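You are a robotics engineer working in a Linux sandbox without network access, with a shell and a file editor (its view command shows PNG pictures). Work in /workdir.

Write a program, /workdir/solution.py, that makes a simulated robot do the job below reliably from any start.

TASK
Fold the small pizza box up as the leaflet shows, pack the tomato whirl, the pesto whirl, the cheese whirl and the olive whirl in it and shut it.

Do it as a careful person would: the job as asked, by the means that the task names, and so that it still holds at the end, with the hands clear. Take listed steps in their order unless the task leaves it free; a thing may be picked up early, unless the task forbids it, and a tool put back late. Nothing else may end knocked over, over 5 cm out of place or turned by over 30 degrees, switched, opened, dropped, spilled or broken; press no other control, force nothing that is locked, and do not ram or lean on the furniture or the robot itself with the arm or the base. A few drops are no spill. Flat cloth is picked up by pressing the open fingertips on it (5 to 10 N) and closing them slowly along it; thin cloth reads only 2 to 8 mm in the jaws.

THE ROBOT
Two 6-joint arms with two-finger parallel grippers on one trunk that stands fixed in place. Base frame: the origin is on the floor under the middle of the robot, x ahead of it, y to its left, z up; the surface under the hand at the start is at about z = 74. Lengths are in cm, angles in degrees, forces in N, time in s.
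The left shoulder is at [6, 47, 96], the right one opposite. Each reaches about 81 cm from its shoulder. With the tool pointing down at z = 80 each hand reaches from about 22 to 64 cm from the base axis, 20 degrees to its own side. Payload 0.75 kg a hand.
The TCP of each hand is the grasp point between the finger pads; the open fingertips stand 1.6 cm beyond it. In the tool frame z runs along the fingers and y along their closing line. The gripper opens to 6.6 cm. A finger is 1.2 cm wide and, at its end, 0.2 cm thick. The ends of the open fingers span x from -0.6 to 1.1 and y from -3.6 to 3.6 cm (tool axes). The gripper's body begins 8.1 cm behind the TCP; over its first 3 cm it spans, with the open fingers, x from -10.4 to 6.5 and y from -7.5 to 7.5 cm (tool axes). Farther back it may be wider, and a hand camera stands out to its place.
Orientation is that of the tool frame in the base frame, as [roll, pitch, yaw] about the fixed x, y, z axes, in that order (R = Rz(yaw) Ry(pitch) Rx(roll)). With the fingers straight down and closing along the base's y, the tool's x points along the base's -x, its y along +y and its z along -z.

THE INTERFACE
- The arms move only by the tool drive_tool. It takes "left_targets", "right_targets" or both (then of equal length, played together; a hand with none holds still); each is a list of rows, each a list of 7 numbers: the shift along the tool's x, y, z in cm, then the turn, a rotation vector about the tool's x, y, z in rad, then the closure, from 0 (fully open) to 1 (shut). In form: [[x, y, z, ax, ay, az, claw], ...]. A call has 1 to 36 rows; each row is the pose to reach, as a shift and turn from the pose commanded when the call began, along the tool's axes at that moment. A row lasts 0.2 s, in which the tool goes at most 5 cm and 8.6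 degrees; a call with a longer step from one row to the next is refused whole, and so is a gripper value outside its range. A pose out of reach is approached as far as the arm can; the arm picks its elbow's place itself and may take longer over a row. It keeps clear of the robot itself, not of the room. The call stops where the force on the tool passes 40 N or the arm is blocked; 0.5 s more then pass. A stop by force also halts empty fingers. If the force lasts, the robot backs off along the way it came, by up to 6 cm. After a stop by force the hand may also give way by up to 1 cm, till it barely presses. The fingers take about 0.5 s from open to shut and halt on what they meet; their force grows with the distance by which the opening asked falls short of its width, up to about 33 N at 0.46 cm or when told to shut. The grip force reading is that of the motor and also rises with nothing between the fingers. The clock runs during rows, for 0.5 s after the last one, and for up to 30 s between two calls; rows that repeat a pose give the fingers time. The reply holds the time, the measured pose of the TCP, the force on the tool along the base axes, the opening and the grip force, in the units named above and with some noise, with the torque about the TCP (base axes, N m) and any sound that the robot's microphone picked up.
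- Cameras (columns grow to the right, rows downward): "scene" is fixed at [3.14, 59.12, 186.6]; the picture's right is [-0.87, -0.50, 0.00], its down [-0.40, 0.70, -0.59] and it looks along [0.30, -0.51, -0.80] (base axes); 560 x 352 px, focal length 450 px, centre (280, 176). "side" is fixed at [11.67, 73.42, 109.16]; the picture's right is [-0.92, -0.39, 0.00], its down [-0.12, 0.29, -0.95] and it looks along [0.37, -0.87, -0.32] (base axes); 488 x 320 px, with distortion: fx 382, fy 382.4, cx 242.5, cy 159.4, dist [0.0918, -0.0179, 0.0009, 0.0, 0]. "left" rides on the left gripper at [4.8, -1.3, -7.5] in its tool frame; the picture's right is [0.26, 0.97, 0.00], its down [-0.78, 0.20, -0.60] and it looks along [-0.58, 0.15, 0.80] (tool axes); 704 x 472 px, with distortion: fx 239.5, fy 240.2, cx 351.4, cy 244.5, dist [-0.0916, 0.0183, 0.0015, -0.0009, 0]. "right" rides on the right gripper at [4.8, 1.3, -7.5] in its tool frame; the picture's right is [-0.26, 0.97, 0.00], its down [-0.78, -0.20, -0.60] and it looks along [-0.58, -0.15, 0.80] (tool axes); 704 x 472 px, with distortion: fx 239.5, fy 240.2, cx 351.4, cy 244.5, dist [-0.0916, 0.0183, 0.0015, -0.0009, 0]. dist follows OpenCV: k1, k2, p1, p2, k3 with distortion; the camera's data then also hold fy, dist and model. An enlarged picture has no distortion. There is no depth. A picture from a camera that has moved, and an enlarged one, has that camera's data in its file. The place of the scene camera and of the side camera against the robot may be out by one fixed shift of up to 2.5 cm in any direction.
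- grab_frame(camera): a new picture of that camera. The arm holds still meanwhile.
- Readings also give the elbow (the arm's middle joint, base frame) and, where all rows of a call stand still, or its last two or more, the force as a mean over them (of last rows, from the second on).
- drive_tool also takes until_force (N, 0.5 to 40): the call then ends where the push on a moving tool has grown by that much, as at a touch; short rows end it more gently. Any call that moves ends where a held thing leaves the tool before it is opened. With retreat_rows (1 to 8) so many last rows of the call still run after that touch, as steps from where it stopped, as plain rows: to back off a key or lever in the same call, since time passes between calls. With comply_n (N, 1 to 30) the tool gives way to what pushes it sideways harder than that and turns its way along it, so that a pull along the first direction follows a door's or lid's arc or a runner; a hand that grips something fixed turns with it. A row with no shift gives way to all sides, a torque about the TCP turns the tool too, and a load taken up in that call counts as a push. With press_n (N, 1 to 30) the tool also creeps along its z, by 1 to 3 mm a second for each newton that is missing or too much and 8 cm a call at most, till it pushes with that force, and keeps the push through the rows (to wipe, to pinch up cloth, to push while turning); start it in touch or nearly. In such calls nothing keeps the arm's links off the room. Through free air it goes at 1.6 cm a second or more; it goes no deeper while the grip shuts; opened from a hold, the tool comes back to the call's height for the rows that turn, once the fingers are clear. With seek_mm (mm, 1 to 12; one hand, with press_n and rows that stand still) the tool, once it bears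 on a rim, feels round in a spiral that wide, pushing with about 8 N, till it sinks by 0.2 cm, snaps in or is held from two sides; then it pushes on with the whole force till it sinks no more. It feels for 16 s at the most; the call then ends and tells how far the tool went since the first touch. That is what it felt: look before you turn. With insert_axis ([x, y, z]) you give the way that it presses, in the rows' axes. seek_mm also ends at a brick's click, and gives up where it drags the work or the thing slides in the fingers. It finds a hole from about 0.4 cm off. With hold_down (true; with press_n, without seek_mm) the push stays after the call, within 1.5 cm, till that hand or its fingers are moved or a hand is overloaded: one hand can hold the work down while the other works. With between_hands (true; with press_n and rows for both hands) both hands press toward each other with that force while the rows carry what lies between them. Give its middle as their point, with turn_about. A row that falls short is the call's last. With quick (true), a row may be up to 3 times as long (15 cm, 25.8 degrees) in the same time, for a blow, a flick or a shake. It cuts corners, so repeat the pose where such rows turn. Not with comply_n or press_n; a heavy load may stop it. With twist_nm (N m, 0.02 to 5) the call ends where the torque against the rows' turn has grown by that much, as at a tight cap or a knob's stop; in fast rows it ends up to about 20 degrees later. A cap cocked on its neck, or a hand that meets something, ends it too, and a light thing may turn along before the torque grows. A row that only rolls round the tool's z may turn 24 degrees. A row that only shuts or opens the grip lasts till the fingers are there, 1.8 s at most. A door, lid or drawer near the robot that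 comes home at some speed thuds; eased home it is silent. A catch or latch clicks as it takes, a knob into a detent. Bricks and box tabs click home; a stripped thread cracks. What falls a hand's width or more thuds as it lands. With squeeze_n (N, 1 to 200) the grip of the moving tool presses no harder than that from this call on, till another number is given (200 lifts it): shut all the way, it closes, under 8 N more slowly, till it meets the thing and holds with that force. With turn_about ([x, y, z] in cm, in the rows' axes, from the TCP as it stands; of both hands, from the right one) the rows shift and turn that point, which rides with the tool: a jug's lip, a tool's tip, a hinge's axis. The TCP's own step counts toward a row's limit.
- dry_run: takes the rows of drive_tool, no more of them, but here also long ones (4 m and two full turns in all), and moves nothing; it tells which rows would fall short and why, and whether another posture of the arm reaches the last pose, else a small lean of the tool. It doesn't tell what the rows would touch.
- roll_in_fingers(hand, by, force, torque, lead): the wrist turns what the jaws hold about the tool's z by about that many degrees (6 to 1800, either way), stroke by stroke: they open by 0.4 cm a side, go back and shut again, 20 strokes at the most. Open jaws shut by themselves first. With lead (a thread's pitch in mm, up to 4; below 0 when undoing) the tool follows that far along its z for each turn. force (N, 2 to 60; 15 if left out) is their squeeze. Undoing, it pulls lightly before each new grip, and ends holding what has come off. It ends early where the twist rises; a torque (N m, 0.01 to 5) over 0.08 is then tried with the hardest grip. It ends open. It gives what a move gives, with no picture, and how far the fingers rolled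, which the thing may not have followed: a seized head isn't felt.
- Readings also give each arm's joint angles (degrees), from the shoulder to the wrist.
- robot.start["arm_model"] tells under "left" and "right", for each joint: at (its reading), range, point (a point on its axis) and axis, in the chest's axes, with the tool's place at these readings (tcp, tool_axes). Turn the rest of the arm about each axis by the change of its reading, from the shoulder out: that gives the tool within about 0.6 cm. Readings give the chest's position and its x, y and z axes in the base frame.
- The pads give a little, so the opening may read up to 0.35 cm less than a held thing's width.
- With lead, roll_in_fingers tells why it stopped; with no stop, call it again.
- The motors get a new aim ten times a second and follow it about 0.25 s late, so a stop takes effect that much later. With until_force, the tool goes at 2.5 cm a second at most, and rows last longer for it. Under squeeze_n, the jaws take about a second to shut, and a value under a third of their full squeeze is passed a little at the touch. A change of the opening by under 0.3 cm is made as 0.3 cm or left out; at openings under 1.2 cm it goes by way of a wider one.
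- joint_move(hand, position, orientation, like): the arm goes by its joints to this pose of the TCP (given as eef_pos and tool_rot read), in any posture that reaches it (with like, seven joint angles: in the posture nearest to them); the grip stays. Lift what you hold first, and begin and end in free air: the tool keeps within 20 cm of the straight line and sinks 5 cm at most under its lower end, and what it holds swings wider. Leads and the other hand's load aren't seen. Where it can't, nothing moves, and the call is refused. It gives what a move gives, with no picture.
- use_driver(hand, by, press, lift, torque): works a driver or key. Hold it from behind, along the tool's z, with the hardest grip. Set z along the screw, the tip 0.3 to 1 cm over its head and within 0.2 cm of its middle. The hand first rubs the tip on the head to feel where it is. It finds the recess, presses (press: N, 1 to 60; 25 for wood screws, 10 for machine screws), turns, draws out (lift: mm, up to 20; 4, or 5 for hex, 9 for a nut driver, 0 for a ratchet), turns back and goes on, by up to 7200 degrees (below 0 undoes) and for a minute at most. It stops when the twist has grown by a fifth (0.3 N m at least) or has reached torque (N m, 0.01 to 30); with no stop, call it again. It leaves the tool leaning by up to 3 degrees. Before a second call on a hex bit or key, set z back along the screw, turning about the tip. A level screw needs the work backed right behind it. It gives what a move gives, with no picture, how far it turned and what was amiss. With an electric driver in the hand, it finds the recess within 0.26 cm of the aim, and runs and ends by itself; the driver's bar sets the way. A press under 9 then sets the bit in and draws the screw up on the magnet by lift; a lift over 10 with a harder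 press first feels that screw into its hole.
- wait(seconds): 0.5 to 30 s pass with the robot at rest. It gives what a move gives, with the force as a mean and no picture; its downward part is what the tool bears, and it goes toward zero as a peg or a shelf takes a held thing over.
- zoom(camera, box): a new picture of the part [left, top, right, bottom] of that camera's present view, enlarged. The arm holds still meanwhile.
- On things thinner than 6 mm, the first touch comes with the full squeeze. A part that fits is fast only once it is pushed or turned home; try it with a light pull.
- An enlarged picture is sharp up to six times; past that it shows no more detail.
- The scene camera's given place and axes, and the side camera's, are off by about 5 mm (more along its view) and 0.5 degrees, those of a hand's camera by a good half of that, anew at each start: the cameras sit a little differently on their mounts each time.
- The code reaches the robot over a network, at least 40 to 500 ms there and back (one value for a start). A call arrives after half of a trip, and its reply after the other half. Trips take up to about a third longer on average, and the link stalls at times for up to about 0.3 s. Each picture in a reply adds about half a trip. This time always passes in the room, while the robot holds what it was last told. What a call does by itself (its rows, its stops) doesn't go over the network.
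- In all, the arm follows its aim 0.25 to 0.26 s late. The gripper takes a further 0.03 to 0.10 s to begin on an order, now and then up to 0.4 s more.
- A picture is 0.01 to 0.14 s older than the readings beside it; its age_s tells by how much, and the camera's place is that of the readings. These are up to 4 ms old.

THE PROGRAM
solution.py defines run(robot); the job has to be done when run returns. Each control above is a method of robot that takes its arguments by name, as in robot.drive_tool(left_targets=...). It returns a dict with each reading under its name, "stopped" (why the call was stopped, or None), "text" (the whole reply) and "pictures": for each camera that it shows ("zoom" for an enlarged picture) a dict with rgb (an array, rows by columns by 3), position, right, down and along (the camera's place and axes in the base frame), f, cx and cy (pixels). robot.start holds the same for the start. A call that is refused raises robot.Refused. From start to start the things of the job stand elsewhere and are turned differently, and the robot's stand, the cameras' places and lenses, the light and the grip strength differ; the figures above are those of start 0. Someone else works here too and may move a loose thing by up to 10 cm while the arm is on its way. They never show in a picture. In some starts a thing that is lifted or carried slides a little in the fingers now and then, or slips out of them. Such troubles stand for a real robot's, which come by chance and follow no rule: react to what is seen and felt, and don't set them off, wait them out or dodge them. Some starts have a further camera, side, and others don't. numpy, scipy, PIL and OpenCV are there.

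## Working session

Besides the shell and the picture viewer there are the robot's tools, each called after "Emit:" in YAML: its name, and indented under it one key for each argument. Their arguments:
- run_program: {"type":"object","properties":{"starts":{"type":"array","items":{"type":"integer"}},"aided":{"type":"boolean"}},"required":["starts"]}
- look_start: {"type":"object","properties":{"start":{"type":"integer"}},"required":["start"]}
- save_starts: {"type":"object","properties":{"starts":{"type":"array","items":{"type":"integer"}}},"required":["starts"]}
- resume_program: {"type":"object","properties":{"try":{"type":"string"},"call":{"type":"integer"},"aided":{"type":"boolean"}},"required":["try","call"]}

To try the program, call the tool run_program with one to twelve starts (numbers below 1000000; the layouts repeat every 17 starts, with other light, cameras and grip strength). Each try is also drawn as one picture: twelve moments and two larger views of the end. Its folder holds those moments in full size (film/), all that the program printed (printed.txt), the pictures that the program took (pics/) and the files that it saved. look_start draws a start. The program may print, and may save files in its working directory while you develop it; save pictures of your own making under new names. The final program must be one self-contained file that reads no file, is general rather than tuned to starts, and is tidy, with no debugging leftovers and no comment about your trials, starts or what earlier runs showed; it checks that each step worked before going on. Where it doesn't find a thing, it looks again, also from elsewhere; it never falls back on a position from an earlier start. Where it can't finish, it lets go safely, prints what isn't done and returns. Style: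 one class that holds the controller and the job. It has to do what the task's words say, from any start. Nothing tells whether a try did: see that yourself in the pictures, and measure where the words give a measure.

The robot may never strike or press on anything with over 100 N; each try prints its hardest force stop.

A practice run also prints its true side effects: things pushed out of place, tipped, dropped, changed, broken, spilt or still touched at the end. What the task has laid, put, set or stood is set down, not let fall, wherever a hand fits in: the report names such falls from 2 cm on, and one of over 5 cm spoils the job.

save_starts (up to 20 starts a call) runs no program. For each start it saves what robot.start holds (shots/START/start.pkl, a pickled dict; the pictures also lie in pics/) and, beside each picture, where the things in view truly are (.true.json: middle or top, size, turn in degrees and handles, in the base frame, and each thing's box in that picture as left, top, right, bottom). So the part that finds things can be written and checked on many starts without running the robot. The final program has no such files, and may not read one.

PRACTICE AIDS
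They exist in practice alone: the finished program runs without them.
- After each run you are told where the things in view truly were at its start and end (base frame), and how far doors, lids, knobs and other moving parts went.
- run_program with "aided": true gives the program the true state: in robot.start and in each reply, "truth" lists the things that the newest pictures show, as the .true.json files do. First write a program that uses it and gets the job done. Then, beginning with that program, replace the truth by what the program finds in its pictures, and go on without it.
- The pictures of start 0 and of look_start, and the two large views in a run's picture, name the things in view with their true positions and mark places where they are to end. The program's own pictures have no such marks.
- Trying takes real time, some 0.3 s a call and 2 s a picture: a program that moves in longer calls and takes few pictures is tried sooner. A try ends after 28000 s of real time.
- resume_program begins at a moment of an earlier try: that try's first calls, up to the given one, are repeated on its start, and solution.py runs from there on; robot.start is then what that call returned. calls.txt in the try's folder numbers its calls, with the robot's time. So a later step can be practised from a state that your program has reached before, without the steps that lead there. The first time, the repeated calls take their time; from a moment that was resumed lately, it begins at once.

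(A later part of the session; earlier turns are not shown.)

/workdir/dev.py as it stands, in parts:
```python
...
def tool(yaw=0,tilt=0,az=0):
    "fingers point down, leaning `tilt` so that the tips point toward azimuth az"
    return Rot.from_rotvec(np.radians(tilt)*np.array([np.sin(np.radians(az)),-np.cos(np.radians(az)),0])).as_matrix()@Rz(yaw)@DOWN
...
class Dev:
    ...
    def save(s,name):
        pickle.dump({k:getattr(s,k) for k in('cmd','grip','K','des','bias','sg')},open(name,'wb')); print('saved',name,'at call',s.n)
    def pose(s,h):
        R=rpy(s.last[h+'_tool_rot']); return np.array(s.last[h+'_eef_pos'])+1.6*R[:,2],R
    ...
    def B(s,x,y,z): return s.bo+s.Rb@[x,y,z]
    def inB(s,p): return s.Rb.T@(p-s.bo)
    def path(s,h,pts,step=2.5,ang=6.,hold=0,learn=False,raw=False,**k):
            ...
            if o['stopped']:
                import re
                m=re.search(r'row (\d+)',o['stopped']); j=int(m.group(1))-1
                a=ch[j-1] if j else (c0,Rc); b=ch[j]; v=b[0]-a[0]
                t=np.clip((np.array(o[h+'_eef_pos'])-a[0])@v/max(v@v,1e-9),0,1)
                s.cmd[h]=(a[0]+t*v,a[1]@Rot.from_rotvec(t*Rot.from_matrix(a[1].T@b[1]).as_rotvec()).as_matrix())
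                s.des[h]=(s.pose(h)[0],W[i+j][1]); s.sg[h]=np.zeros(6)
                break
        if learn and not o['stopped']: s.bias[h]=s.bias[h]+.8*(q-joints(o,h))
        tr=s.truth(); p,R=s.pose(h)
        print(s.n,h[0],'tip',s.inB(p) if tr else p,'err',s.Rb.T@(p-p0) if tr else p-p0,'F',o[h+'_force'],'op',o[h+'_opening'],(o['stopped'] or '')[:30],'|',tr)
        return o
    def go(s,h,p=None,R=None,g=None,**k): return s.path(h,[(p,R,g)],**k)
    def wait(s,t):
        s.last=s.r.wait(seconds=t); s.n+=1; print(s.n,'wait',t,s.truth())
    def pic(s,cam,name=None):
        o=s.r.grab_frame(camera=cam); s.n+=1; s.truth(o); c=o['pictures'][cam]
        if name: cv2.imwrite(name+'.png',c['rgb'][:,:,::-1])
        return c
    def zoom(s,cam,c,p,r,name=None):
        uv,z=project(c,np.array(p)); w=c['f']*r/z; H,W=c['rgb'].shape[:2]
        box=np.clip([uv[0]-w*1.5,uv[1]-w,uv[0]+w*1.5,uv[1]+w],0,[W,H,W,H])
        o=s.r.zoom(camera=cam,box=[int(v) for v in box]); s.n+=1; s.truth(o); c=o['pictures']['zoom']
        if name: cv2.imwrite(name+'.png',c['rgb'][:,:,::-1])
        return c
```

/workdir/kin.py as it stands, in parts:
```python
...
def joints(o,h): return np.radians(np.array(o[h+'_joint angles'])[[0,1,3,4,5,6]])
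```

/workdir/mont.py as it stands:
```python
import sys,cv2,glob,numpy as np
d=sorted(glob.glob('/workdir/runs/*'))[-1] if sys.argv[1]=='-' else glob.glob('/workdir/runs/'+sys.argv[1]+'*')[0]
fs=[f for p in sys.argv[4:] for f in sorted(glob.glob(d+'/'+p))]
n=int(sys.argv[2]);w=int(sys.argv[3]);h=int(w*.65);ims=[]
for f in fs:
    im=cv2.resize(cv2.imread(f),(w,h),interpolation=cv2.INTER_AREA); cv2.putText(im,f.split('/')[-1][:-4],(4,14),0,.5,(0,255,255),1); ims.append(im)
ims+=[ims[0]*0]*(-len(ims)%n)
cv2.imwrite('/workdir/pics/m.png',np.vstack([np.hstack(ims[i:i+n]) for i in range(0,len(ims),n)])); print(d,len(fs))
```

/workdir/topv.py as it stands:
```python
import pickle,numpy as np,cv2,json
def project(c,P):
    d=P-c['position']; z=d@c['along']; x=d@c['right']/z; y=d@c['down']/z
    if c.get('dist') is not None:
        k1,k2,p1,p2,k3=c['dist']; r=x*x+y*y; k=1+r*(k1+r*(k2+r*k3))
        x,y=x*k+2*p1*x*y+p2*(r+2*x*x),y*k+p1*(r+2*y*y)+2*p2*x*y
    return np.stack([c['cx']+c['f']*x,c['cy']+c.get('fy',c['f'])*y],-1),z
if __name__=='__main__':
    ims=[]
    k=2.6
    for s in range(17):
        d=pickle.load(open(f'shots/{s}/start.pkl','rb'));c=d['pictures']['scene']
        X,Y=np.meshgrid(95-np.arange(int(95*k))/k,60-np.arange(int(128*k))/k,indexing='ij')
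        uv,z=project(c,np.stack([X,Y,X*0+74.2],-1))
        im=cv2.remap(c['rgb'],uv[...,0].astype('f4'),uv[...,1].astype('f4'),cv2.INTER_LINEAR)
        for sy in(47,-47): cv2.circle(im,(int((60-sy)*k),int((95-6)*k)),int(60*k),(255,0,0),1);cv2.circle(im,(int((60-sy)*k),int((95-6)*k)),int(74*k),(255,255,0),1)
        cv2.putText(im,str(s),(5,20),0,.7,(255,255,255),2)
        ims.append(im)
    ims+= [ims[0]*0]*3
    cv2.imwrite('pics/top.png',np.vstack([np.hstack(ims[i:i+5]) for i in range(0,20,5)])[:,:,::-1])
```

```bash
cd /workdir; cat $(ls -d runs/* | tail -1)/log.txt; python3 mont.py - 3 480 'a*.png'
```

```text
[  1.71 105.04 111.67]
1 l tip [14.53 -3.09 12.15] err [ 0.03 -0.09  0.15] F [7.7, -13.9, -1.8] op 0.0  | box [41.1, 7.8, 74.1] -177.0 tilt 0 
2 r tip [ 0.39 12.33  7.09] err [ 0.39  0.33 -0.91] F [-8.8, -10.9, 2.7] op 0.0  | box [41.1, 7.8, 74.1] -177.0 tilt 0 
3 r tip [ 0.23 12.11  1.87] err [ 0.23  0.11 -0.13] F [2.6, 2.1, 5.4] op 0.0  | box [41.1, 7.8, 74.1] -177.0 tilt 0 
4 r tip [ 0.35 12.2   0.67] err [0.35 0.2  1.67] F [3.0, 4.4, -4.1] op 0.0 stopped in row 3 (right hand): | box [41.1, 7.8, 74.1] -177.0 tilt 0 
5 r tip [-0.44 11.92  1.15] err [-0.44 -0.08  1.48] F [-7.7, -9.2, 5.1] op 0.0  | box [41.1, 7.8, 74.1] -177.0 tilt 0 
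6 l tip [14.78 -3.54  1.43] err [ 0.28 -0.54 -0.57] F [2.8, -4.0, 4.3] op 0.0  | box [41.1, 7.8, 74.1] -177.0 tilt 0 
8 l tip [14.47 -3.17  0.04] err [-0.03 -0.17  1.04] F [-0.8, 2.3, -0.6] op 0.0 stopped in row 6 (left hand):  | box [41.1, 7.8, 74.1] -177.0 tilt 0 
9 l tip [14.49 -2.91  0.27] err [-0.01  0.09  0.23] F [-4.1, 8.0, -0.8] op 0.0  | box [41.1, 7.8, 74.1] -177.0 tilt 0 
11 l tip [13.8  -2.83  0.55] err [-0.    0.17  0.51] F [-6.9, 9.4, 0.9] op 0.0  | box [41.1, 7.8, 74.1] -177.0 tilt 0 
12 l tip [13.15 -2.72  0.78] err [-0.15  0.28  0.74] F [-6.9, 11.1, 2.1] op 0.0  | box [41.1, 7.8, 74.1] -177.0 tilt 0 
13 l tip [12.61 -2.63  0.95] err [-0.19  0.37  0.91] F [-7.6, 12.4, 3.0] op 0.0  | box [41.1, 7.8, 74.1] -177.0 tilt 0 
14 l tip [12.11 -2.73  0.97] err [-0.19  0.27  0.93] F [-7.4, 11.4, 2.8] op 0.0  | box [41.1, 7.8, 74.1] -177.0 tilt 0 
16 l tip [12.18 -2.52  1.43] err [-0.25  0.48  1.02] F [7.0, -10.7, -7.9] op 0.0  | box [41.1, 7.8, 74.1] -177.0 tilt 0 
17 l tip [12.32 -2.72  1.57] err [-0.06  0.28  0.78] F [-0.1, -0.9, -7.6] op 0.0  | box [41.1, 7.8, 74.1] -177.0 tilt 0 
18 l tip [12.09 -2.57  2.36] err [-0.1   0.43  0.85] F [-0.8, -0.9, -7.8] op 0.0  | box [41.1, 7.8, 74.1] -177.0 tilt 0 
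20 l tip [11.76 -2.66  3.03] err [-0.12  0.34  0.84] F [-1.7, 3.1, -7.6] op 0.0  | box [41.1, 7.8, 74.1] -177.0 tilt 0 
21 l tip [11.06 -2.74  3.83] err [-0.13  0.26  0.75] F [-1.6, 2.6, -8.7] op 0.0  | box [41.1, 7.8, 74.1] -177.0 tilt 0 
22 l tip [10.17 -2.75  4.6 ] err [-0.13  0.25  0.84] F [-1.3, 2.2, -8.2] op 0.0  | box [41.1, 7.8, 74.1] -177.0 tilt 0 
24 l tip [ 8.92 -2.71  4.7 ] err [-0.08  0.29  0.9 ] F [-9.3, 12.7, 2.0] op 0.0  | box [41.1, 7.8, 74.1] -177.0 tilt 0 
25 l tip [ 7.92 -2.72  4.7 ] err [-0.08  0.28  0.9 ] F [-9.0, 12.7, 2.2] op 0.0  | box [41.1, 7.8, 74.1] -177.0 tilt 0 
26 l tip [12.95 -2.6   5.82] err [-0.05  0.4   0.82] F [7.8, -12.9, -3.6] op 0.0  | box [41.1, 7.8, 74.1] -177.0 tilt 0 
27 wait 2 box [41.1, 7.8, 74.1] -177.0 tilt 0 
28 wait 10 box [41.1, 7.8, 74.1] -177.0 tilt 0 
29 l tip [ 6.52 -2.64  4.34] err [0.02 0.36 0.84] F [-9.2, 11.6, 2.1] op 0.0  | box [41.1, 7.8, 74.1] -177.0 tilt 0 
30 l tip [11.85 -2.46  4.31] err [-0.15  0.54  0.81] F [8.1, -12.7, -5.6] op 0.0  | box [41.1, 7.8, 74.1] -177.0 tilt 0 
31 wait 3 box [41.1, 7.8, 74.1] -177.0 tilt 0 
32 l tip [ 4.96 -2.94  4.51] err [-0.04  0.06  1.01] F [-9.8, 12.0, 2.4] op 0.0  | box [41.1, 7.8, 74.1] -177.0 tilt 0 
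33 l tip [11.91 -2.6   4.43] err [-0.09  0.4   0.93] F [8.5, -12.8, -5.1] op 0.0  | box [41.1, 7.8, 74.1] -177.0 tilt 0 
34 wait 3 box [41.1, 7.8, 74.1] -177.0 tilt 0 
35 l tip [ 3.92 -2.67  4.27] err [-0.08  0.33  0.77] F [-10.7, 12.6, 2.2] op 0.0  | box [41.1, 7.8, 74.1] -177.0 tilt 0 
36 l tip [11.93 -2.48  4.28] err [-0.07  0.52  0.78] F [8.8, -12.6, -5.1] op 0.0  | box [41.1, 7.8, 74.1] -177.0 tilt 0 
37 wait 3 box [41.1, 7.8, 74.1] -177.0 tilt 0 
/workdir/runs/008_start7 6
```

View /workdir/pics/m.png

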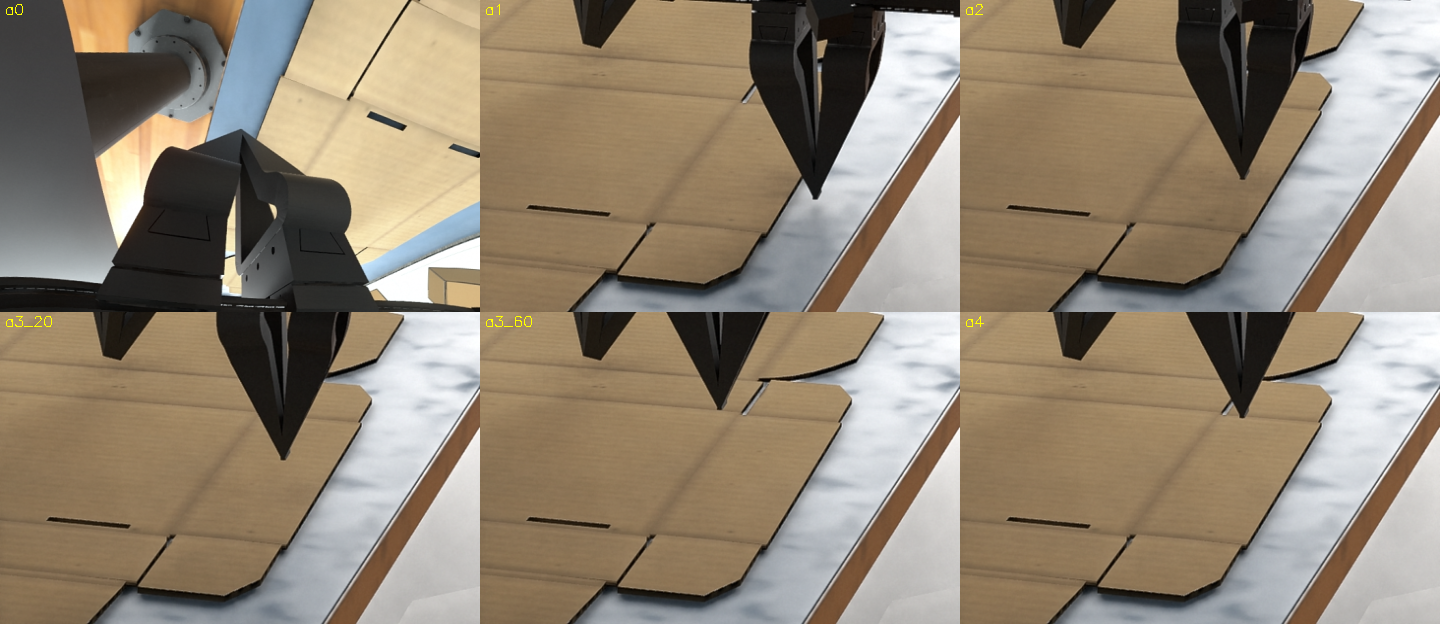

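```bash
cd /workdir; cat > solution.py <<'E'
import sys
sys.path.insert(0,'/workdir')
from dev import *
def run(robot):
    d=Dev(robot); B=d.B
    side=robot.start['pictures']['side']
    d.go('left',B(14.5,-3,12),tool(d.yaw+90),1,learn=True)
    d.go('right',B(0,12,8),tool(45,20,60),1,learn=True)
    d.go('right',B(0,12,2),learn=True)
    d.go('right',B(0,12,-1),step=.5)
    d.go('left',B(14.5,-3,2),learn=True)
    d.go('left',B(14.5,-3,-.6),step=.5)
    z=d.inB(d.pose('left')[0])[2]
    d.go('left',B(14.5,-3,z-.1))
    d.zoom('side',side,B(11,-3,2),7,'a1')
    for x in(13.8,13.3,12.8,12.3): d.go('left',B(x,-3,z-.1))
    d.zoom('side',side,B(11,-3,2),7,'a2')
    for a in(5,10,20,30,45,60):
        r=4.3;d.go('left',B(8.15+r*np.cos(np.radians(a)),-3,z+r*np.sin(np.radians(a))))
        if a in(20,60): d.zoom('side',side,B(11,-3,2),7,f'a3_{a}')
    for x in(9,8):
        d.go('left',B(x,-3,3.8))
    d.go('left',B(13,-3,5)); d.wait(2); d.wait(10)
    for x in(6.5,5,4):
        d.go('left',B(x,-3,3.5))
        d.go('left',B(12,-3,3.5)); d.wait(3)
    d.zoom('side',side,B(11,-3,2),7,'a4')
E
```

```text
(no output)
```

Emit:
run_program:
  starts: [7]
  aided: true

```text
start 7: the program ran to its end; ended at 65 s after 36 calls; force stops 0; side effects: wj box back is still touched; picture: runs/009_start7/film.png
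truly, at the start (base frame, cm): small pizza box middle [41.1, 7.8, 74.1], turned -177.0 degrees; tomato whirl middle [35.7, -35.6, 75.5], turned -81.0 degrees; small pizza box inside top [41.1, 7.7, 74.3], turned -177.0 degrees; pesto whirl middle [37.1, -44.1, 75.5], turned -11.0 degrees; cheese whirl middle [44.2, -34.2, 75.5], turned 59.0 degrees; olive whirl middle [45.6, -42.7, 75.5], turned 129.0 degrees; small pizza box right back ear middle [31.0, -3.9, 74.1], turned to 0.0 degrees (shut 90.0, open 0.0); small pizza box right side middle [30.4, 7.3, 74.1], turned to -0.0 degrees (shut 90.0, open 0.0); small pizza box back wall middle [41.7, -3.4, 74.1], turned to -0.0 degrees (shut 90.0, open 0.0); small pizza box right lid wing middle [32.6, -14.9, 74.1], turned to 0.0 degrees (shut 90.0, open 0.0); small pizza box lid middle [42.2, -14.1, 74.1], turned to 0.0 degrees (shut 90.0, open 0.0); small pizza box right front ear middle [29.8, 18.5, 74.1], turned to -0.0 degrees (shut 90.0, open 0.0); small pizza box left back ear middle [52.4, -2.8, 74.1], turned to 0.0 degrees (shut 90.0, open 0.0); small pizza box front wall middle [40.5, 19.0, 74.1], turned to -0.0 degrees (shut 90.0, open 0.0); small pizza box left side middle [51.8, 8.4, 74.1], turned to -0.0 degrees (shut 90.0, open 0.0); small baking tray middle [40.7, -39.2, 74.5], turned -81.0 degrees
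truly, at the end (base frame, cm): small pizza box middle [42.6, 8.8, 74.1], turned -179.0 degrees; tomato whirl middle [35.7, -35.6, 75.5], turned -81.0 degrees; small pizza box inside top [42.6, 8.6, 74.3], turned -179.0 degrees; pesto whirl middle [37.1, -44.1, 75.5], turned -11.0 degrees; cheese whirl middle [44.2, -34.2, 75.5], turned 59.0 degrees; olive whirl middle [45.6, -42.7, 75.5], turned 129.0 degrees; small pizza box back wall middle [42.8, -2.4, 74.1], turned to -0.0 degrees (shut 90.0, open 0.0); small pizza box right side middle [31.9, 8.6, 74.2], turned to 0.8 degrees (shut 90.0, open 0.0); small pizza box lid middle [43.0, -13.1, 74.2], turned to 0.2 degrees (shut 90.0, open 0.0); small pizza box right front ear middle [31.7, 19.9, 74.2], turned to 0.0 degrees (shut 90.0, open 0.0); small pizza box right back ear middle [32.1, -2.6, 74.2], turned to 0.3 degrees (shut 90.0, open 0.0); small pizza box left back ear middle [53.5, -2.2, 74.2], turned to 0.3 degrees (shut 90.0, open 0.0); small pizza box right lid wing middle [33.3, -13.6, 74.2], turned to 0.1 degrees (shut 90.0, open 0.0); small pizza box left lid wing middle [52.7, -13.3, 74.2], turned to 0.1 degrees (shut 90.0, open 0.0); small pizza box front wall middle [42.4, 20.0, 74.2], turned to 0.0 degrees (shut 90.0, open 0.0); small pizza box wall top middle [42.4, 22.9, 74.2], turned to -0.0 degrees (shut 90.0, open 0.0)
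truly, parts that move: small pizza box right back ear turns from 90 (shut) to 0 (open) degrees: 0 at the start, 0 to 0.3 on the way, 0.3 at the end; small pizza box right side turns from 90 (shut) to 0 (open) degrees: -0 at the start, -0 to 0.8 on the way, 0.8 at the end; small pizza box back wall turns from 90 (shut) to 0 (open) degrees: -0 at the start, -0 to 0.1 on the way, -0 at the end; small pizza box right lid wing turns from 90 (shut) to 0 (open) degrees: 0 at the start, 0 to 0.1 on the way, 0.1 at the end; small pizza box lid turns from 90 (shut) to 0 (open) degrees: 0 at the start, 0 to 0.2 on the way, 0.2 at the end; small pizza box right front ear turns from 90 (shut) to 0 (open) degrees: -0 at the start, -0 to -0 on the way, 0 at the end; small pizza box left back ear turns from 90 (shut) to 0 (open) degrees: 0 at the start, 0 to 0.3 on the way, 0.3 at the end; small pizza box front wall turns from 90 (shut) to 0 (open) degrees: -0 at the start, -0 to -0 on the way, 0 at the end
```

```bash
cd /workdir; cat $(ls -d runs/* | tail -1)/log.txt; python3 mont.py - 3 400 'a*.png'
```

```text
1 l tip [14.5  -3.12 12.18] err [-0.   -0.12  0.18] F [7.7, -14.0, -1.7] op 0.0  | box [41.1, 7.8, 74.1] -177.0 tilt 0 
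2 r tip [ 0.41 12.32  7.14] err [ 0.41  0.32 -0.86] F [-9.0, -11.2, 2.6] op 0.0  | box [41.1, 7.8, 74.1] -177.0 tilt 0 
3 r tip [ 0.26 12.07  1.82] err [ 0.26  0.07 -0.18] F [2.3, 2.4, 5.4] op 0.0  | box [41.1, 7.8, 74.1] -177.0 tilt 0 
4 r tip [ 0.21 12.15  0.26] err [-0.53 -0.61  1.26] F [-10.7, -11.7, 16.4] op 0.0  | box [41.8, 8.6, 74.1] -177.0 tilt 0 
5 l tip [14.66 -3.18  2.26] err [ 0.05 -0.28  0.26] F [1.9, -3.5, 4.7] op 0.0  | box [41.9, 8.7, 74.1] -177.0 tilt 0 
6 l tip [14.66 -3.21  0.02] err [ 0.16 -0.21  0.62] F [-4.2, 5.9, 22.2] op 0.0  | box [41.9, 8.7, 74.1] -177.0 tilt 0 
7 l tip [14.66 -3.22  0.02] err [ 0.16 -0.22  0.1 ] F [1.5, -6.6, -4.8] op 0.0  | box [41.9, 8.7, 74.1] -177.0 tilt 0 
9 l tip [14.01 -2.99  0.02] err [0.21 0.01 0.1 ] F [-10.1, 13.9, 8.8] op 0.0  | box [41.9, 8.7, 74.1] -177.0 tilt 0 
10 l tip [13.91 -2.95  0.03] err [0.61 0.05 0.11] F [-13.6, 14.7, 10.3] op 0.0  | box [41.9, 8.7, 74.1] -177.0 tilt 0 
11 l tip [13.56 -2.82  0.01] err [0.76 0.18 0.09] F [-15.6, 13.3, 10.0] op 0.0  | box [41.9, 8.7, 74.1] -177.0 tilt 0 
12 l tip [13.45 -2.83  0.01] err [1.15 0.17 0.09] F [-18.5, 14.5, 12.1] op 0.0  | box [41.9, 8.7, 74.1] -177.0 tilt 0 
14 l tip [13.43 -2.84  0.18] err [ 0.54 -0.04 -0.21] F [5.4, -12.0, -8.0] op 0.0  | box [42.3, 8.7, 74.2] -178.0 tilt 0 
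15 l tip [12.97 -2.74  0.67] err [ 0.23 -0.05 -0.1 ] F [-2.5, 3.0, -8.6] op 0.0  | box [42.6, 8.8, 74.1] -179.0 tilt 0 rs=1
16 l tip [12.26 -3.    1.3 ] err [ 0.07  0.   -0.19] F [-1.2, 0.8, -7.9] op 0.0  | box [42.6, 8.8, 74.1] -179.0 tilt 0 rs=1
18 l tip [11.99 -3.06  1.93] err [ 0.12 -0.06 -0.24] F [-1.3, 1.6, -7.8] op 0.0  | box [42.6, 8.8, 74.1] -179.0 tilt 0 rs=1
19 l tip [11.24 -3.1   2.8 ] err [ 0.05 -0.1  -0.26] F [-2.0, 2.1, -8.0] op 0.0  | box [42.6, 8.8, 74.1] -179.0 tilt 0 rs=1
20 l tip [10.4  -3.09  3.45] err [ 0.1  -0.09 -0.29] F [-1.3, 2.4, -8.5] op 0.0  | box [42.6, 8.8, 74.1] -179.0 tilt 0 rs=1
22 l tip [ 9.13 -3.11  3.6 ] err [ 0.13 -0.11 -0.2 ] F [-9.4, 11.5, 2.3] op 0.0  | box [42.6, 8.8, 74.1] -179.0 tilt 0 rs=1
23 l tip [ 8.12 -3.1   3.59] err [ 0.12 -0.1  -0.21] F [-10.5, 11.6, 2.3] op 0.0  | box [42.6, 8.8, 74.1] -179.0 tilt 0 rs=1
24 l tip [13.11 -2.87  4.84] err [ 0.11  0.13 -0.16] F [10.3, -12.2, -5.4] op 0.0  | box [42.6, 8.8, 74.1] -179.0 tilt 0 rs=1
25 wait 2 box [42.6, 8.8, 74.1] -179.0 tilt 0 rs=1
26 wait 10 box [42.6, 8.8, 74.1] -179.0 tilt 0 rs=1
27 l tip [ 6.78 -3.04  3.18] err [ 0.28 -0.04 -0.32] F [-9.4, 12.0, 2.3] op 0.0  | box [42.6, 8.8, 74.1] -179.0 tilt 0 rs=1
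28 l tip [12.19 -2.86  3.25] err [ 0.19  0.14 -0.25] F [8.5, -11.8, -6.8] op 0.0  | box [42.6, 8.8, 74.1] -179.0 tilt 0 rs=1
29 wait 3 box [42.6, 8.8, 74.1] -179.0 tilt 0 rs=1
30 l tip [ 5.14 -2.95  3.16] err [ 0.14  0.05 -0.34] F [-9.5, 12.1, 1.9] op 0.0  | box [42.6, 8.8, 74.1] -179.0 tilt 0 rs=1
31 l tip [12.09 -3.02  3.49] err [ 0.09 -0.02 -0.01] F [8.4, -12.0, -5.3] op 0.0  | box [42.6, 8.8, 74.1] -179.0 tilt 0 rs=1
32 wait 3 box [42.6, 8.8, 74.1] -179.0 tilt 0 rs=1
33 l tip [ 4.1  -3.1   3.16] err [ 0.1  -0.1  -0.34] F [-11.3, 12.6, 2.0] op 0.0  | box [42.6, 8.8, 74.1] -179.0 tilt 0 rs=1
34 l tip [12.09 -2.89  3.22] err [ 0.09  0.11 -0.28] F [9.9, -12.3, -5.3] op 0.0  | box [42.6, 8.8, 74.1] -179.0 tilt 0 rs=1
35 wait 3 box [42.6, 8.8, 74.1] -179.0 tilt 0 rs=1
/workdir/runs/009_start7 5
```

View /workdir/pics/m.png

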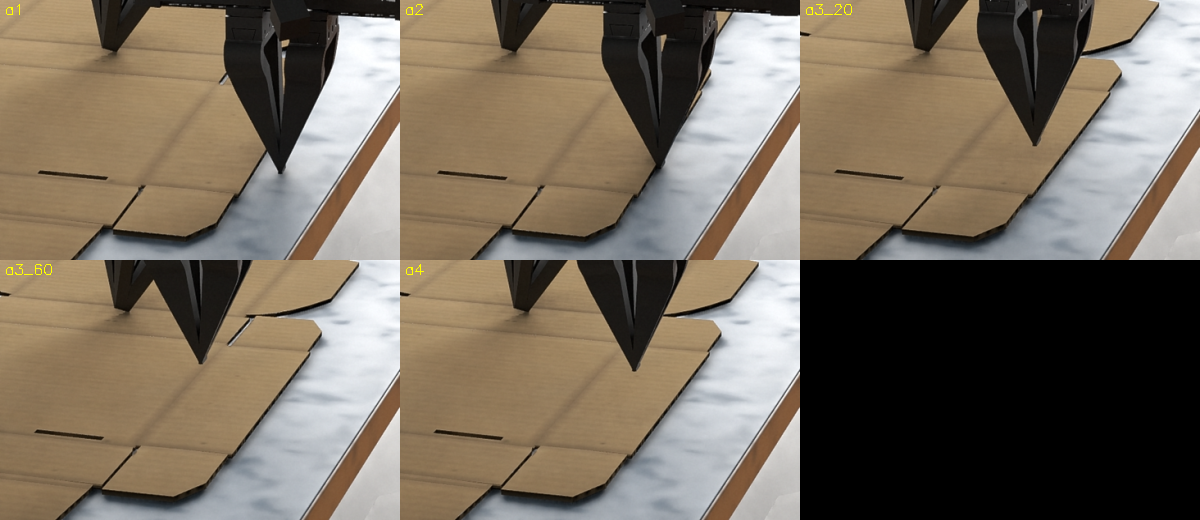

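```bash
cd /workdir; cat > solution.py <<'E'
import sys
sys.path.insert(0,'/workdir')
from dev import *
def run(robot):
    d=Dev(robot); B=d.B
    side=robot.start['pictures']['side']
    d.go('left',B(17,-3,12),tool(0,35,0),1,learn=True)
    d.go('right',B(2,13,8),tool(45,10,60),1,learn=True)
    d.go('right',B(2,13,2),learn=True)
    d.go('right',B(2,13,-.8),step=.5)
    d.go('left',B(15,-3,2),learn=True)
    d.pic('left','a0')
    d.go('left',B(15,-3,-1))
    d.go('left',B(12.5,-3,-1))
    for x,z in((12.4,0),(12.2,1),(11.5,2),(10.8,2.8)): d.go('left',B(x,-3,z))
    d.zoom('side',side,B(11,-3,2),9,'a1')
    d.go('left',B(15,-3,2.8)); d.wait(2)
    for x in(9,8,6.5,5,4):
        d.go('left',B(x,-3,3))
        d.go('left',B(13,-3,3)); d.wait(3)
    d.wait(20)
    d.zoom('side',side,B(11,-3,2),9,'a2')
    d.go('left',B(13,-3,10))
    d.save('s1.pkl')
E
```

```text
(no output)
```

Emit:
run_program:
  starts: [1]
  aided: true

```text
start 1: the program crashed; ended at 13 s after 7 calls; force stops 0; side effects: wj box back is still touched; picture: runs/010_start1/film.png
truly, at the start (base frame, cm): small pizza box middle [41.1, 13.0, 74.1], turned 175.0 degrees; tomato whirl middle [48.4, -27.9, 75.5], turned -99.0 degrees; small pizza box inside top [41.0, 12.9, 74.3], turned 175.0 degrees; pesto whirl middle [47.1, -36.4, 75.5], turned -29.0 degrees; cheese whirl middle [56.9, -29.2, 75.5], turned 41.0 degrees; olive whirl middle [55.6, -37.7, 75.5], turned 111.0 degrees; small pizza box right back ear middle [29.5, 2.7, 74.1], turned to 0.0 degrees (shut 90.0, open 0.0); small pizza box lid flap middle [38.5, -19.0, 74.1], turned to 0.0 degrees (shut 90.0, open 0.0); small pizza box right lid wing middle [29.6, -8.4, 74.1], turned to 0.0 degrees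 (shut 90.0, open 0.0); small pizza box back wall middle [40.2, 1.9, 74.1], turned to -0.0 degrees (shut 90.0, open 0.0); small pizza box lid middle [39.3, -8.8, 74.1], turned to 0.0 degrees (shut 90.0, open 0.0); small pizza box right side middle [30.4, 13.9, 74.1], turned to -0.0 degrees (shut 90.0, open 0.0); small baking tray middle [52.0, -32.8, 74.5], turned -99.0 degrees; small pizza box left back ear middle [50.8, 1.1, 74.1], turned to 0.0 degrees (shut 90.0, open 0.0); small pizza box left lid wing middle [49.0, -9.9, 74.1], turned to 0.0 degrees (shut 90.0, open 0.0); small pizza box right front ear middle [31.3, 25.1, 74.1], turned to -0.0 degrees (shut 90.0, open 0.0)
truly, at the end (base frame, cm): small pizza box middle [41.2, 13.3, 74.2], turned 175.0 degrees; tomato whirl middle [48.4, -27.9, 75.5], turned -99.0 degrees; small pizza box inside top [41.2, 13.1, 74.3], turned 175.0 degrees; pesto whirl middle [47.1, -36.4, 75.5], turned -29.0 degrees; cheese whirl middle [56.9, -29.2, 75.5], turned 41.0 degrees; olive whirl middle [55.6, -37.7, 75.5], turned 111.0 degrees; small pizza box back wall middle [40.3, 2.1, 74.1], turned to -0.0 degrees (shut 90.0, open 0.0); small pizza box right back ear middle [29.7, 3.0, 74.1], turned to 0.0 degrees (shut 90.0, open 0.0); small pizza box lid middle [39.5, -8.6, 74.2], turned to 0.2 degrees (shut 90.0, open 0.0); small pizza box right side middle [30.5, 14.1, 74.1], turned to 0.0 degrees (shut 90.0, open 0.0); small pizza box right lid wing middle [29.8, -8.2, 74.2], turned to 0.0 degrees (shut 90.0, open 0.0); small pizza box left back ear middle [51.0, 1.3, 74.2], turned to 0.0 degrees (shut 90.0, open 0.0); small pizza box right front ear middle [31.4, 25.3, 74.2], turned to -0.0 degrees (shut 90.0, open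 0.0); small pizza box left lid wing middle [49.1, -9.7, 74.2], turned to 0.0 degrees (shut 90.0, open 0.0); small pizza box left side middle [51.9, 12.4, 74.2], turned to -0.0 degrees (shut 90.0, open 0.0); small pizza box lid flap middle [38.7, -18.8, 74.2], turned to -0.0 degrees (shut 90.0, open 0.0)
truly, parts that move: small pizza box right back ear turns from 90 (shut) to 0 (open) degrees: 0 at the start, 0 to 0 on the way, 0 at the end; small pizza box lid flap turns from 90 (shut) to 0 (open) degrees: 0 at the start, 0 to 0 on the way, -0 at the end; small pizza box right lid wing turns from 90 (shut) to 0 (open) degrees: 0 at the start, 0 to 0 on the way, 0 at the end; small pizza box back wall turns from 90 (shut) to 0 (open) degrees: -0 at the start, -0 to -0 on the way, -0 at the end; small pizza box lid turns from 90 (shut) to 0 (open) degrees: 0 at the start, 0 to 0.2 on the way, 0.2 at the end; small pizza box right side turns from 90 (shut) to 0 (open) degrees: -0 at the start, -0 to -0 on the way, 0 at the end; small pizza box left back ear turns from 90 (shut) to 0 (open) degrees: 0 at the start, 0 to 0 on the way, 0 at the end; small pizza box left lid wing turns from 90 (shut) to 0 (open) degrees: 0 at the start, 0 to 0 on the way, 0 at the end
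Traceback (most recent call last):
  File "solution.py", line 13, in run
    d.go('left',B(15,-3,-1))
    ~~~~^^^^^^^^^^^^^^^^^^^^
  File "/workdir/dev.py", line 74, in go
    def go(s,h,p=None,R=None,g=None,**k): return s.path(h,[(p,R,g)],**k)
                                                 ~~~~~~^^^^^^^^^^^^^^^^^
  File "/workdir/dev.py", line 60, in path
    o=s.r.drive_tool(**{h+'_targets':rows},**k); s.n+=1; s.last=o
Refused: row 1 steps farther than a row can; nothing moved
```

```bash
cd /workdir; cat $(ls -d runs/* | tail -1)/log.txt; python3 mont.py - 3 400 'a*.png'
```

```text
1 l tip [16.97 -3.2  12.4 ] err [-0.03 -0.2   0.4 ] F [2.9, -11.6, -4.7] op 0.0  | box [41.1, 13.0, 74.1] 175.0 tilt 0 
2 r tip [ 2.15 13.37  7.14] err [ 0.15  0.37 -0.86] F [-11.0, -16.3, 0.8] op 0.0  | box [41.1, 13.0, 74.1] 175.0 tilt 0 
3 r tip [ 2.19 12.99  1.71] err [ 0.19 -0.01 -0.29] F [1.2, 1.4, 3.2] op 0.0  | box [41.1, 13.0, 74.1] 175.0 tilt 0 
4 r tip [ 2.03 12.94  0.11] err [ 0.04 -0.26  0.91] F [-10.2, -14.5, 15.0] op 0.0  | box [41.1, 13.2, 74.2] 175.0 tilt 0 
5 l tip [16.09 -3.19  5.92] err [ 0.99 -0.2   3.92] F [-0.9, -2.1, 5.2] op 0.0  | box [41.2, 13.2, 74.2] 175.0 tilt 0 
/workdir/runs/010_start1 1
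```

View /workdir/pics/m.png

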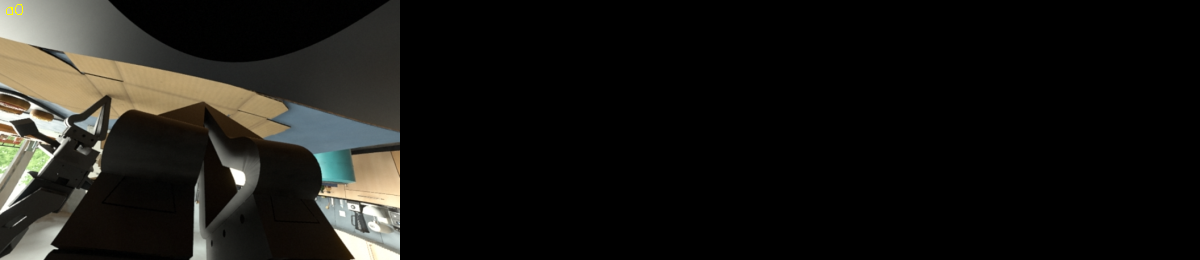

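```bash
cd /workdir
python3 - <<'E'
s=open('/workdir/dev.py').read()
s+='''
def chisel(az,tilt,side=1,roll=0):
    "closing axis in the vertical plane of az; finger `side` (+-y) is the outer/lower one"
    return tool(az+90*side+roll,tilt,az)
'''
open('/workdir/dev.py','w').write(s)
E
cat > solution.py <<'E'
import sys
sys.path.insert(0,'/workdir')
from dev import *
def run(robot):
    d=Dev(robot); B=d.B
    side=robot.start['pictures']['side']
    d.go('right',B(0,9,8),tool(0,8,60),0,learn=True)
    d.go('right',B(0,9,2),learn=True)
    d.go('right',B(0,9,-.8),step=.5)
    def lift(name,e,n,L,tilt,sd,push=.7):
        e=np.array([*e,0.]);n=np.array([*n,0.]);up=np.array([0,0,1.])
        az=d.yaw+np.degrees(np.arctan2(n[1],n[0]))
        R=chisel(az,tilt,sd); off=R@[0,3.3*sd,0]; print(name,tilt,'off',d.Rb.T@off)
        bo,Rb=d.bo.copy(),d.Rb.copy()
        G=lambda p,**k:d.go('left',bo+Rb@p-off,R,0,**k)
        G(e-n*1.2+up*8); G(e-n*1.2+up*2,learn=True); G(e-n*1.2-up*.4,step=.5)
        z=d.inB(d.pose('left')[0]+off)[2]; print('z',z)
        G(e+n*push+up*(z-.1),step=.4)
        d.zoom('side',side,B(*e),5,name+'_a')
        for a in(6,15,30):
            a=np.radians(a);G(e+n*(L-(L-push)*np.cos(a))+up*(z+(L-push)*np.sin(a)),step=.3)
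        d.zoom('side',side,B(*e),5,name+'_b')
        G(e-n*2+up*3); G(e-n*2+up*10)
    lift('a1',(-13.25,-3),(1,0),5.1,20,1)
    d.save('s1.pkl')
    lift('a2',(0,-19.5),(0,1),10.8,50,1)
E
python3 -c "
from dev import *
for az in(180,-90):
  for sd in(1,-1): print(az,sd,chisel(az,20,sd).T)
"
```

```text
180 1 [[ 0.    1.   -0.  ]
 [ 0.94 -0.   -0.34]
 [-0.34  0.   -0.94]]
180 -1 [[-0.   -1.    0.  ]
 [-0.94  0.    0.34]
 [-0.34  0.   -0.94]]
-90 1 [[-1.   -0.   -0.  ]
 [ 0.    0.94 -0.34]
 [ 0.   -0.34 -0.94]]
-90 -1 [[ 1.    0.   -0.  ]
 [ 0.   -0.94  0.34]
 [ 0.   -0.34 -0.94]]
```

Emit:
run_program:
  starts: [7]
  aided: true

```text
start 7: the program crashed; ended at 4 s after 2 calls; force stops 0; side effects: none; picture: runs/011_start7/film.png
truly, at the start (base frame, cm): small pizza box middle [41.1, 7.8, 74.1], turned -177.0 degrees; tomato whirl middle [35.7, -35.6, 75.5], turned -81.0 degrees; small pizza box inside top [41.1, 7.7, 74.3], turned -177.0 degrees; pesto whirl middle [37.1, -44.1, 75.5], turned -11.0 degrees; cheese whirl middle [44.2, -34.2, 75.5], turned 59.0 degrees; olive whirl middle [45.6, -42.7, 75.5], turned 129.0 degrees; small pizza box right back ear middle [31.0, -3.9, 74.1], turned to 0.0 degrees (shut 90.0, open 0.0); small pizza box right side middle [30.4, 7.3, 74.1], turned to -0.0 degrees (shut 90.0, open 0.0); small pizza box back wall middle [41.7, -3.4, 74.1], turned to -0.0 degrees (shut 90.0, open 0.0); small pizza box right lid wing middle [32.6, -14.9, 74.1], turned to 0.0 degrees (shut 90.0, open 0.0); small pizza box lid middle [42.2, -14.1, 74.1], turned to 0.0 degrees (shut 90.0, open 0.0); small pizza box right front ear middle [29.8, 18.5, 74.1], turned to -0.0 degrees (shut 90.0, open 0.0);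 small pizza box left back ear middle [52.4, -2.8, 74.1], turned to 0.0 degrees (shut 90.0, open 0.0); small pizza box front wall middle [40.5, 19.0, 74.1], turned to -0.0 degrees (shut 90.0, open 0.0); small pizza box left side middle [51.8, 8.4, 74.1], turned to -0.0 degrees (shut 90.0, open 0.0); small baking tray middle [40.7, -39.2, 74.5], turned -81.0 degrees
truly, at the end (base frame, cm): small pizza box middle [41.1, 7.8, 74.1], turned -177.0 degrees; tomato whirl middle [35.7, -35.6, 75.5], turned -81.0 degrees; small pizza box inside top [41.1, 7.7, 74.3], turned -177.0 degrees; pesto whirl middle [37.1, -44.1, 75.5], turned -11.0 degrees; cheese whirl middle [44.2, -34.2, 75.5], turned 59.0 degrees; olive whirl middle [45.6, -42.7, 75.5], turned 129.0 degrees; small pizza box back wall middle [41.7, -3.4, 74.1], turned to -0.0 degrees (shut 90.0, open 0.0); small pizza box lid middle [42.2, -14.1, 74.1], turned to 0.0 degrees (shut 90.0, open 0.0); small pizza box right back ear middle [31.0, -3.9, 74.1], turned to 0.0 degrees (shut 90.0, open 0.0); small pizza box right lid wing middle [32.6, -14.9, 74.1], turned to 0.0 degrees (shut 90.0, open 0.0); small pizza box left back ear middle [52.4, -2.8, 74.1], turned to 0.0 degrees (shut 90.0, open 0.0); small pizza box left lid wing middle [51.9, -13.9, 74.1], turned to 0.0 degrees (shut 90.0, open 0.0); small pizza box lid flap middle [42.8, -24.3, 74.1], turned to 0.0 degrees (shut 90.0, open 0.0); small pizza box right side middle [30.4, 7.3, 74.1], turned to -0.0 degrees (shut 90.0, open 0.0); small pizza box left side middle [51.8, 8.4, 74.1], turned to -0.0 degrees (shut 90.0, open 0.0); small pizza box right front ear middle [29.8, 18.5, 74.1], turned to -0.0 degrees (shut 90.0, open 0.0)
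truly, parts that move: small pizza box right back ear turns from 90 (shut) to 0 (open) degrees: 0 at the start, 0 to 0 on the way, 0 at the end; small pizza box right side turns from 90 (shut) to 0 (open) degrees: -0 at the start, -0 to -0 on the way, -0 at the end; small pizza box back wall turns from 90 (shut) to 0 (open) degrees: -0 at the start, -0 to -0 on the way, -0 at the end; small pizza box right lid wing turns from 90 (shut) to 0 (open) degrees: 0 at the start, 0 to 0 on the way, 0 at the end; small pizza box lid turns from 90 (shut) to 0 (open) degrees: 0 at the start, 0 to 0 on the way, 0 at the end; small pizza box right front ear turns from 90 (shut) to 0 (open) degrees: -0 at the start, -0 to -0 on the way, -0 at the end; small pizza box left back ear turns from 90 (shut) to 0 (open) degrees: 0 at the start, 0 to 0 on the way, 0 at the end; small pizza box front wall turns from 90 (shut) to 0 (open) degrees: -0 at the start, -0 to -0 on the way, -0 at the end
Traceback (most recent call last):
  File "solution.py", line 8, in run
    d.go('right',B(0,9,2),learn=True)
    ~~~~^^^^^^^^^^^^^^^^^^^^^^^^^^^^^
  File "/workdir/dev.py", line 74, in go
    def go(s,h,p=None,R=None,g=None,**k): return s.path(h,[(p,R,g)],**k)
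                                                 ~~~~~~^^^^^^^^^^^^^^^^^
  File "/workdir/dev.py", line 60, in path
    o=s.r.drive_tool(**{h+'_targets':rows},**k); s.n+=1; s.last=o
Refused: row 1 steps farther than a row can; nothing moved
```

```bash
cd /workdir; cat $(ls -d runs/* | tail -1)/log.txt; python3 mont.py - 4 400 'a*.png'
```

```text
1 r tip [ 1.83 15.04 10.9 ] err [1.83 6.04 2.9 ] F [-10.3, -12.5, 2.2] op 6.6  | box [41.1, 7.8, 74.1] -177.0 tilt 0 Traceback (most recent call last):
  File "/workdir/mont.py", line 7, in <module>
    ims+=[ims[0]*0]*(-len(ims)%n)
          ~~~^^^
IndexError: list index out of range
```

View /workdir/pics/m.png

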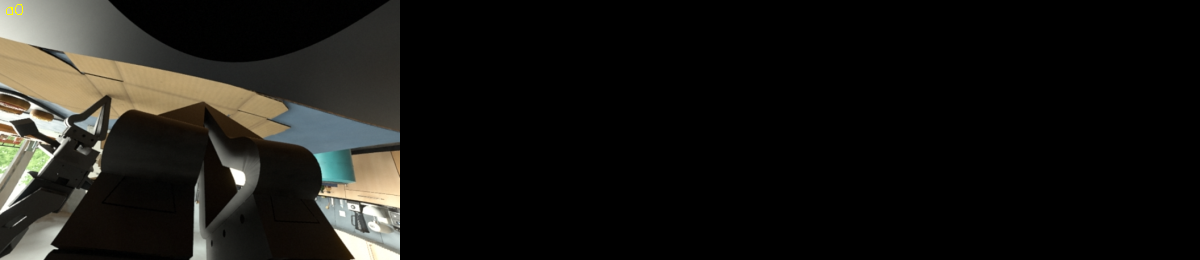

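```bash
cd /workdir; python3 - <<'E'
s=open('/workdir/dev.py').read()
s=s.replace("        if learn and not o['stopped']:","        ex=[l for l in o['text'].split('\\n') if not l.startswith(('left_','right_','time_s','chest','left joints','right joints'))]\n        if ex: print('   !!',ex)\n        if learn and not o['stopped'] and np.abs(q-joints(o,h)).max()<.07:")
open('/workdir/dev.py','w').write(s)
s=open('/workdir/solution.py').read()
s=s.replace("    d.go('right',B(0,9,8)","    d.go('left',B(0,-14,18))\n    d.go('right',B(0,9,8)")
open('/workdir/solution.py','w').write(s)
E
rm pics/m.png
```

```text
(no output)
```

Emit:
run_program:
  starts: [7]
  aided: true

```text
start 7: the program crashed; ended at 32 s after 16 calls; force stops 0; side effects: wj box back is still touched; picture: runs/012_start7/film.png
truly, at the start (base frame, cm): small pizza box middle [41.1, 7.8, 74.1], turned -177.0 degrees; tomato whirl middle [35.7, -35.6, 75.5], turned -81.0 degrees; small pizza box inside top [41.1, 7.7, 74.3], turned -177.0 degrees; pesto whirl middle [37.1, -44.1, 75.5], turned -11.0 degrees; cheese whirl middle [44.2, -34.2, 75.5], turned 59.0 degrees; olive whirl middle [45.6, -42.7, 75.5], turned 129.0 degrees; small pizza box right back ear middle [31.0, -3.9, 74.1], turned to 0.0 degrees (shut 90.0, open 0.0); small pizza box right side middle [30.4, 7.3, 74.1], turned to -0.0 degrees (shut 90.0, open 0.0); small pizza box back wall middle [41.7, -3.4, 74.1], turned to -0.0 degrees (shut 90.0, open 0.0); small pizza box right lid wing middle [32.6, -14.9, 74.1], turned to 0.0 degrees (shut 90.0, open 0.0); small pizza box lid middle [42.2, -14.1, 74.1], turned to 0.0 degrees (shut 90.0, open 0.0); small pizza box right front ear middle [29.8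, 18.5, 74.1], turned to -0.0 degrees (shut 90.0, open 0.0); small pizza box left back ear middle [52.4, -2.8, 74.1], turned to 0.0 degrees (shut 90.0, open 0.0); small pizza box front wall middle [40.5, 19.0, 74.1], turned to -0.0 degrees (shut 90.0, open 0.0); small pizza box left side middle [51.8, 8.4, 74.1], turned to -0.0 degrees (shut 90.0, open 0.0); small baking tray middle [40.7, -39.2, 74.5], turned -81.0 degrees
truly, at the end (base frame, cm): small pizza box middle [41.6, 8.4, 74.1], turned -177.0 degrees; tomato whirl middle [35.7, -35.6, 75.5], turned -81.0 degrees; small pizza box inside top [41.6, 8.2, 74.3], turned -177.0 degrees; pesto whirl middle [37.1, -44.1, 75.5], turned -11.0 degrees; cheese whirl middle [44.2, -34.2, 75.5], turned 59.0 degrees; olive whirl middle [45.6, -42.7, 75.5], turned 129.0 degrees; small pizza box back wall middle [42.2, -2.8, 74.1], turned to -0.0 degrees (shut 90.0, open 0.0); small pizza box right back ear middle [31.5, -3.3, 74.2], turned to 0.1 degrees (shut 90.0, open 0.0); small pizza box left back ear middle [52.8, -2.2, 74.2], turned to 0.1 degrees (shut 90.0, open 0.0); small pizza box lid middle [42.7, -13.5, 74.2], turned to 0.3 degrees (shut 90.0, open 0.0); small pizza box right side middle [30.9, 7.9, 74.2], turned to 0.1 degrees (shut 90.0, open 0.0); small pizza box left side middle [52.3, 9.0, 74.2], turned to 0.1 degrees (shut 90.0, open 0.0); small pizza box left front ear middle [51.7, 20.2, 74.2], turned to -0.0 degrees (shut 90.0, open 0.0); small pizza box right lid wing middle [33.1, -14.3, 74.2], turned to 0.1 degrees (shut 90.0, open 0.0); small pizza box left lid wing middle [52.4, -13.3, 74.2], turned to 0.0 degrees (shut 90.0, open 0.0); small pizza box front wall middle [41.0, 19.6, 74.2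], turned to -0.0 degrees (shut 90.0, open 0.0)
truly, parts that move: small pizza box right back ear turns from 90 (shut) to 0 (open) degrees: 0 at the start, 0 to 0.1 on the way, 0.1 at the end; small pizza box right side turns from 90 (shut) to 0 (open) degrees: -0 at the start, -0 to 0.1 on the way, 0.1 at the end; small pizza box back wall turns from 90 (shut) to 0 (open) degrees: -0 at the start, -0 to -0 on the way, -0 at the end; small pizza box right lid wing turns from 90 (shut) to 0 (open) degrees: 0 at the start, 0 to 0.1 on the way, 0.1 at the end; small pizza box lid turns from 90 (shut) to 0 (open) degrees: 0 at the start, 0 to 0.3 on the way, 0.3 at the end; small pizza box right front ear turns from 90 (shut) to 0 (open) degrees: -0 at the start, -0 to -0 on the way, -0 at the end; small pizza box left back ear turns from 90 (shut) to 0 (open) degrees: 0 at the start, 0 to 0.1 on the way, 0.1 at the end; small pizza box front wall turns from 90 (shut) to 0 (open) degrees: -0 at the start, -0 to -0 on the way, -0 at the end
Traceback (most recent call last):
  File "solution.py", line 27, in run
    lift('a2',(0,-19.5),(0,1),10.8,50,1)
    ~~~~^^^^^^^^^^^^^^^^^^^^^^^^^^^^^^^^
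  File "solution.py", line 17, in lift
    G(e-n*1.2+up*8); G(e-n*1.2+up*2,learn=True); G(e-n*1.2-up*.4,step=.5)
    ~^^^^^^^^^^^^^^
  File "solution.py", line 16, in <lambda>
    G=lambda p,**k:d.go('left',bo+Rb@p-off,R,0,**k)
                   ~~~~^^^^^^^^^^^^^^^^^^^^^^^^^^^^
  File "/workdir/dev.py", line 76, in go
    def go(s,h,p=None,R=None,g=None,**k): return s.path(h,[(p,R,g)],**k)
                                                 ~~~~~~^^^^^^^^^^^^^^^^^
  File "/workdir/dev.py", line 60, in path
    o=s.r.drive_tool(**{h+'_targets':rows},**k); s.n+=1; s.last=o
Refused: row 4 steps farther than a row can; nothing moved
```

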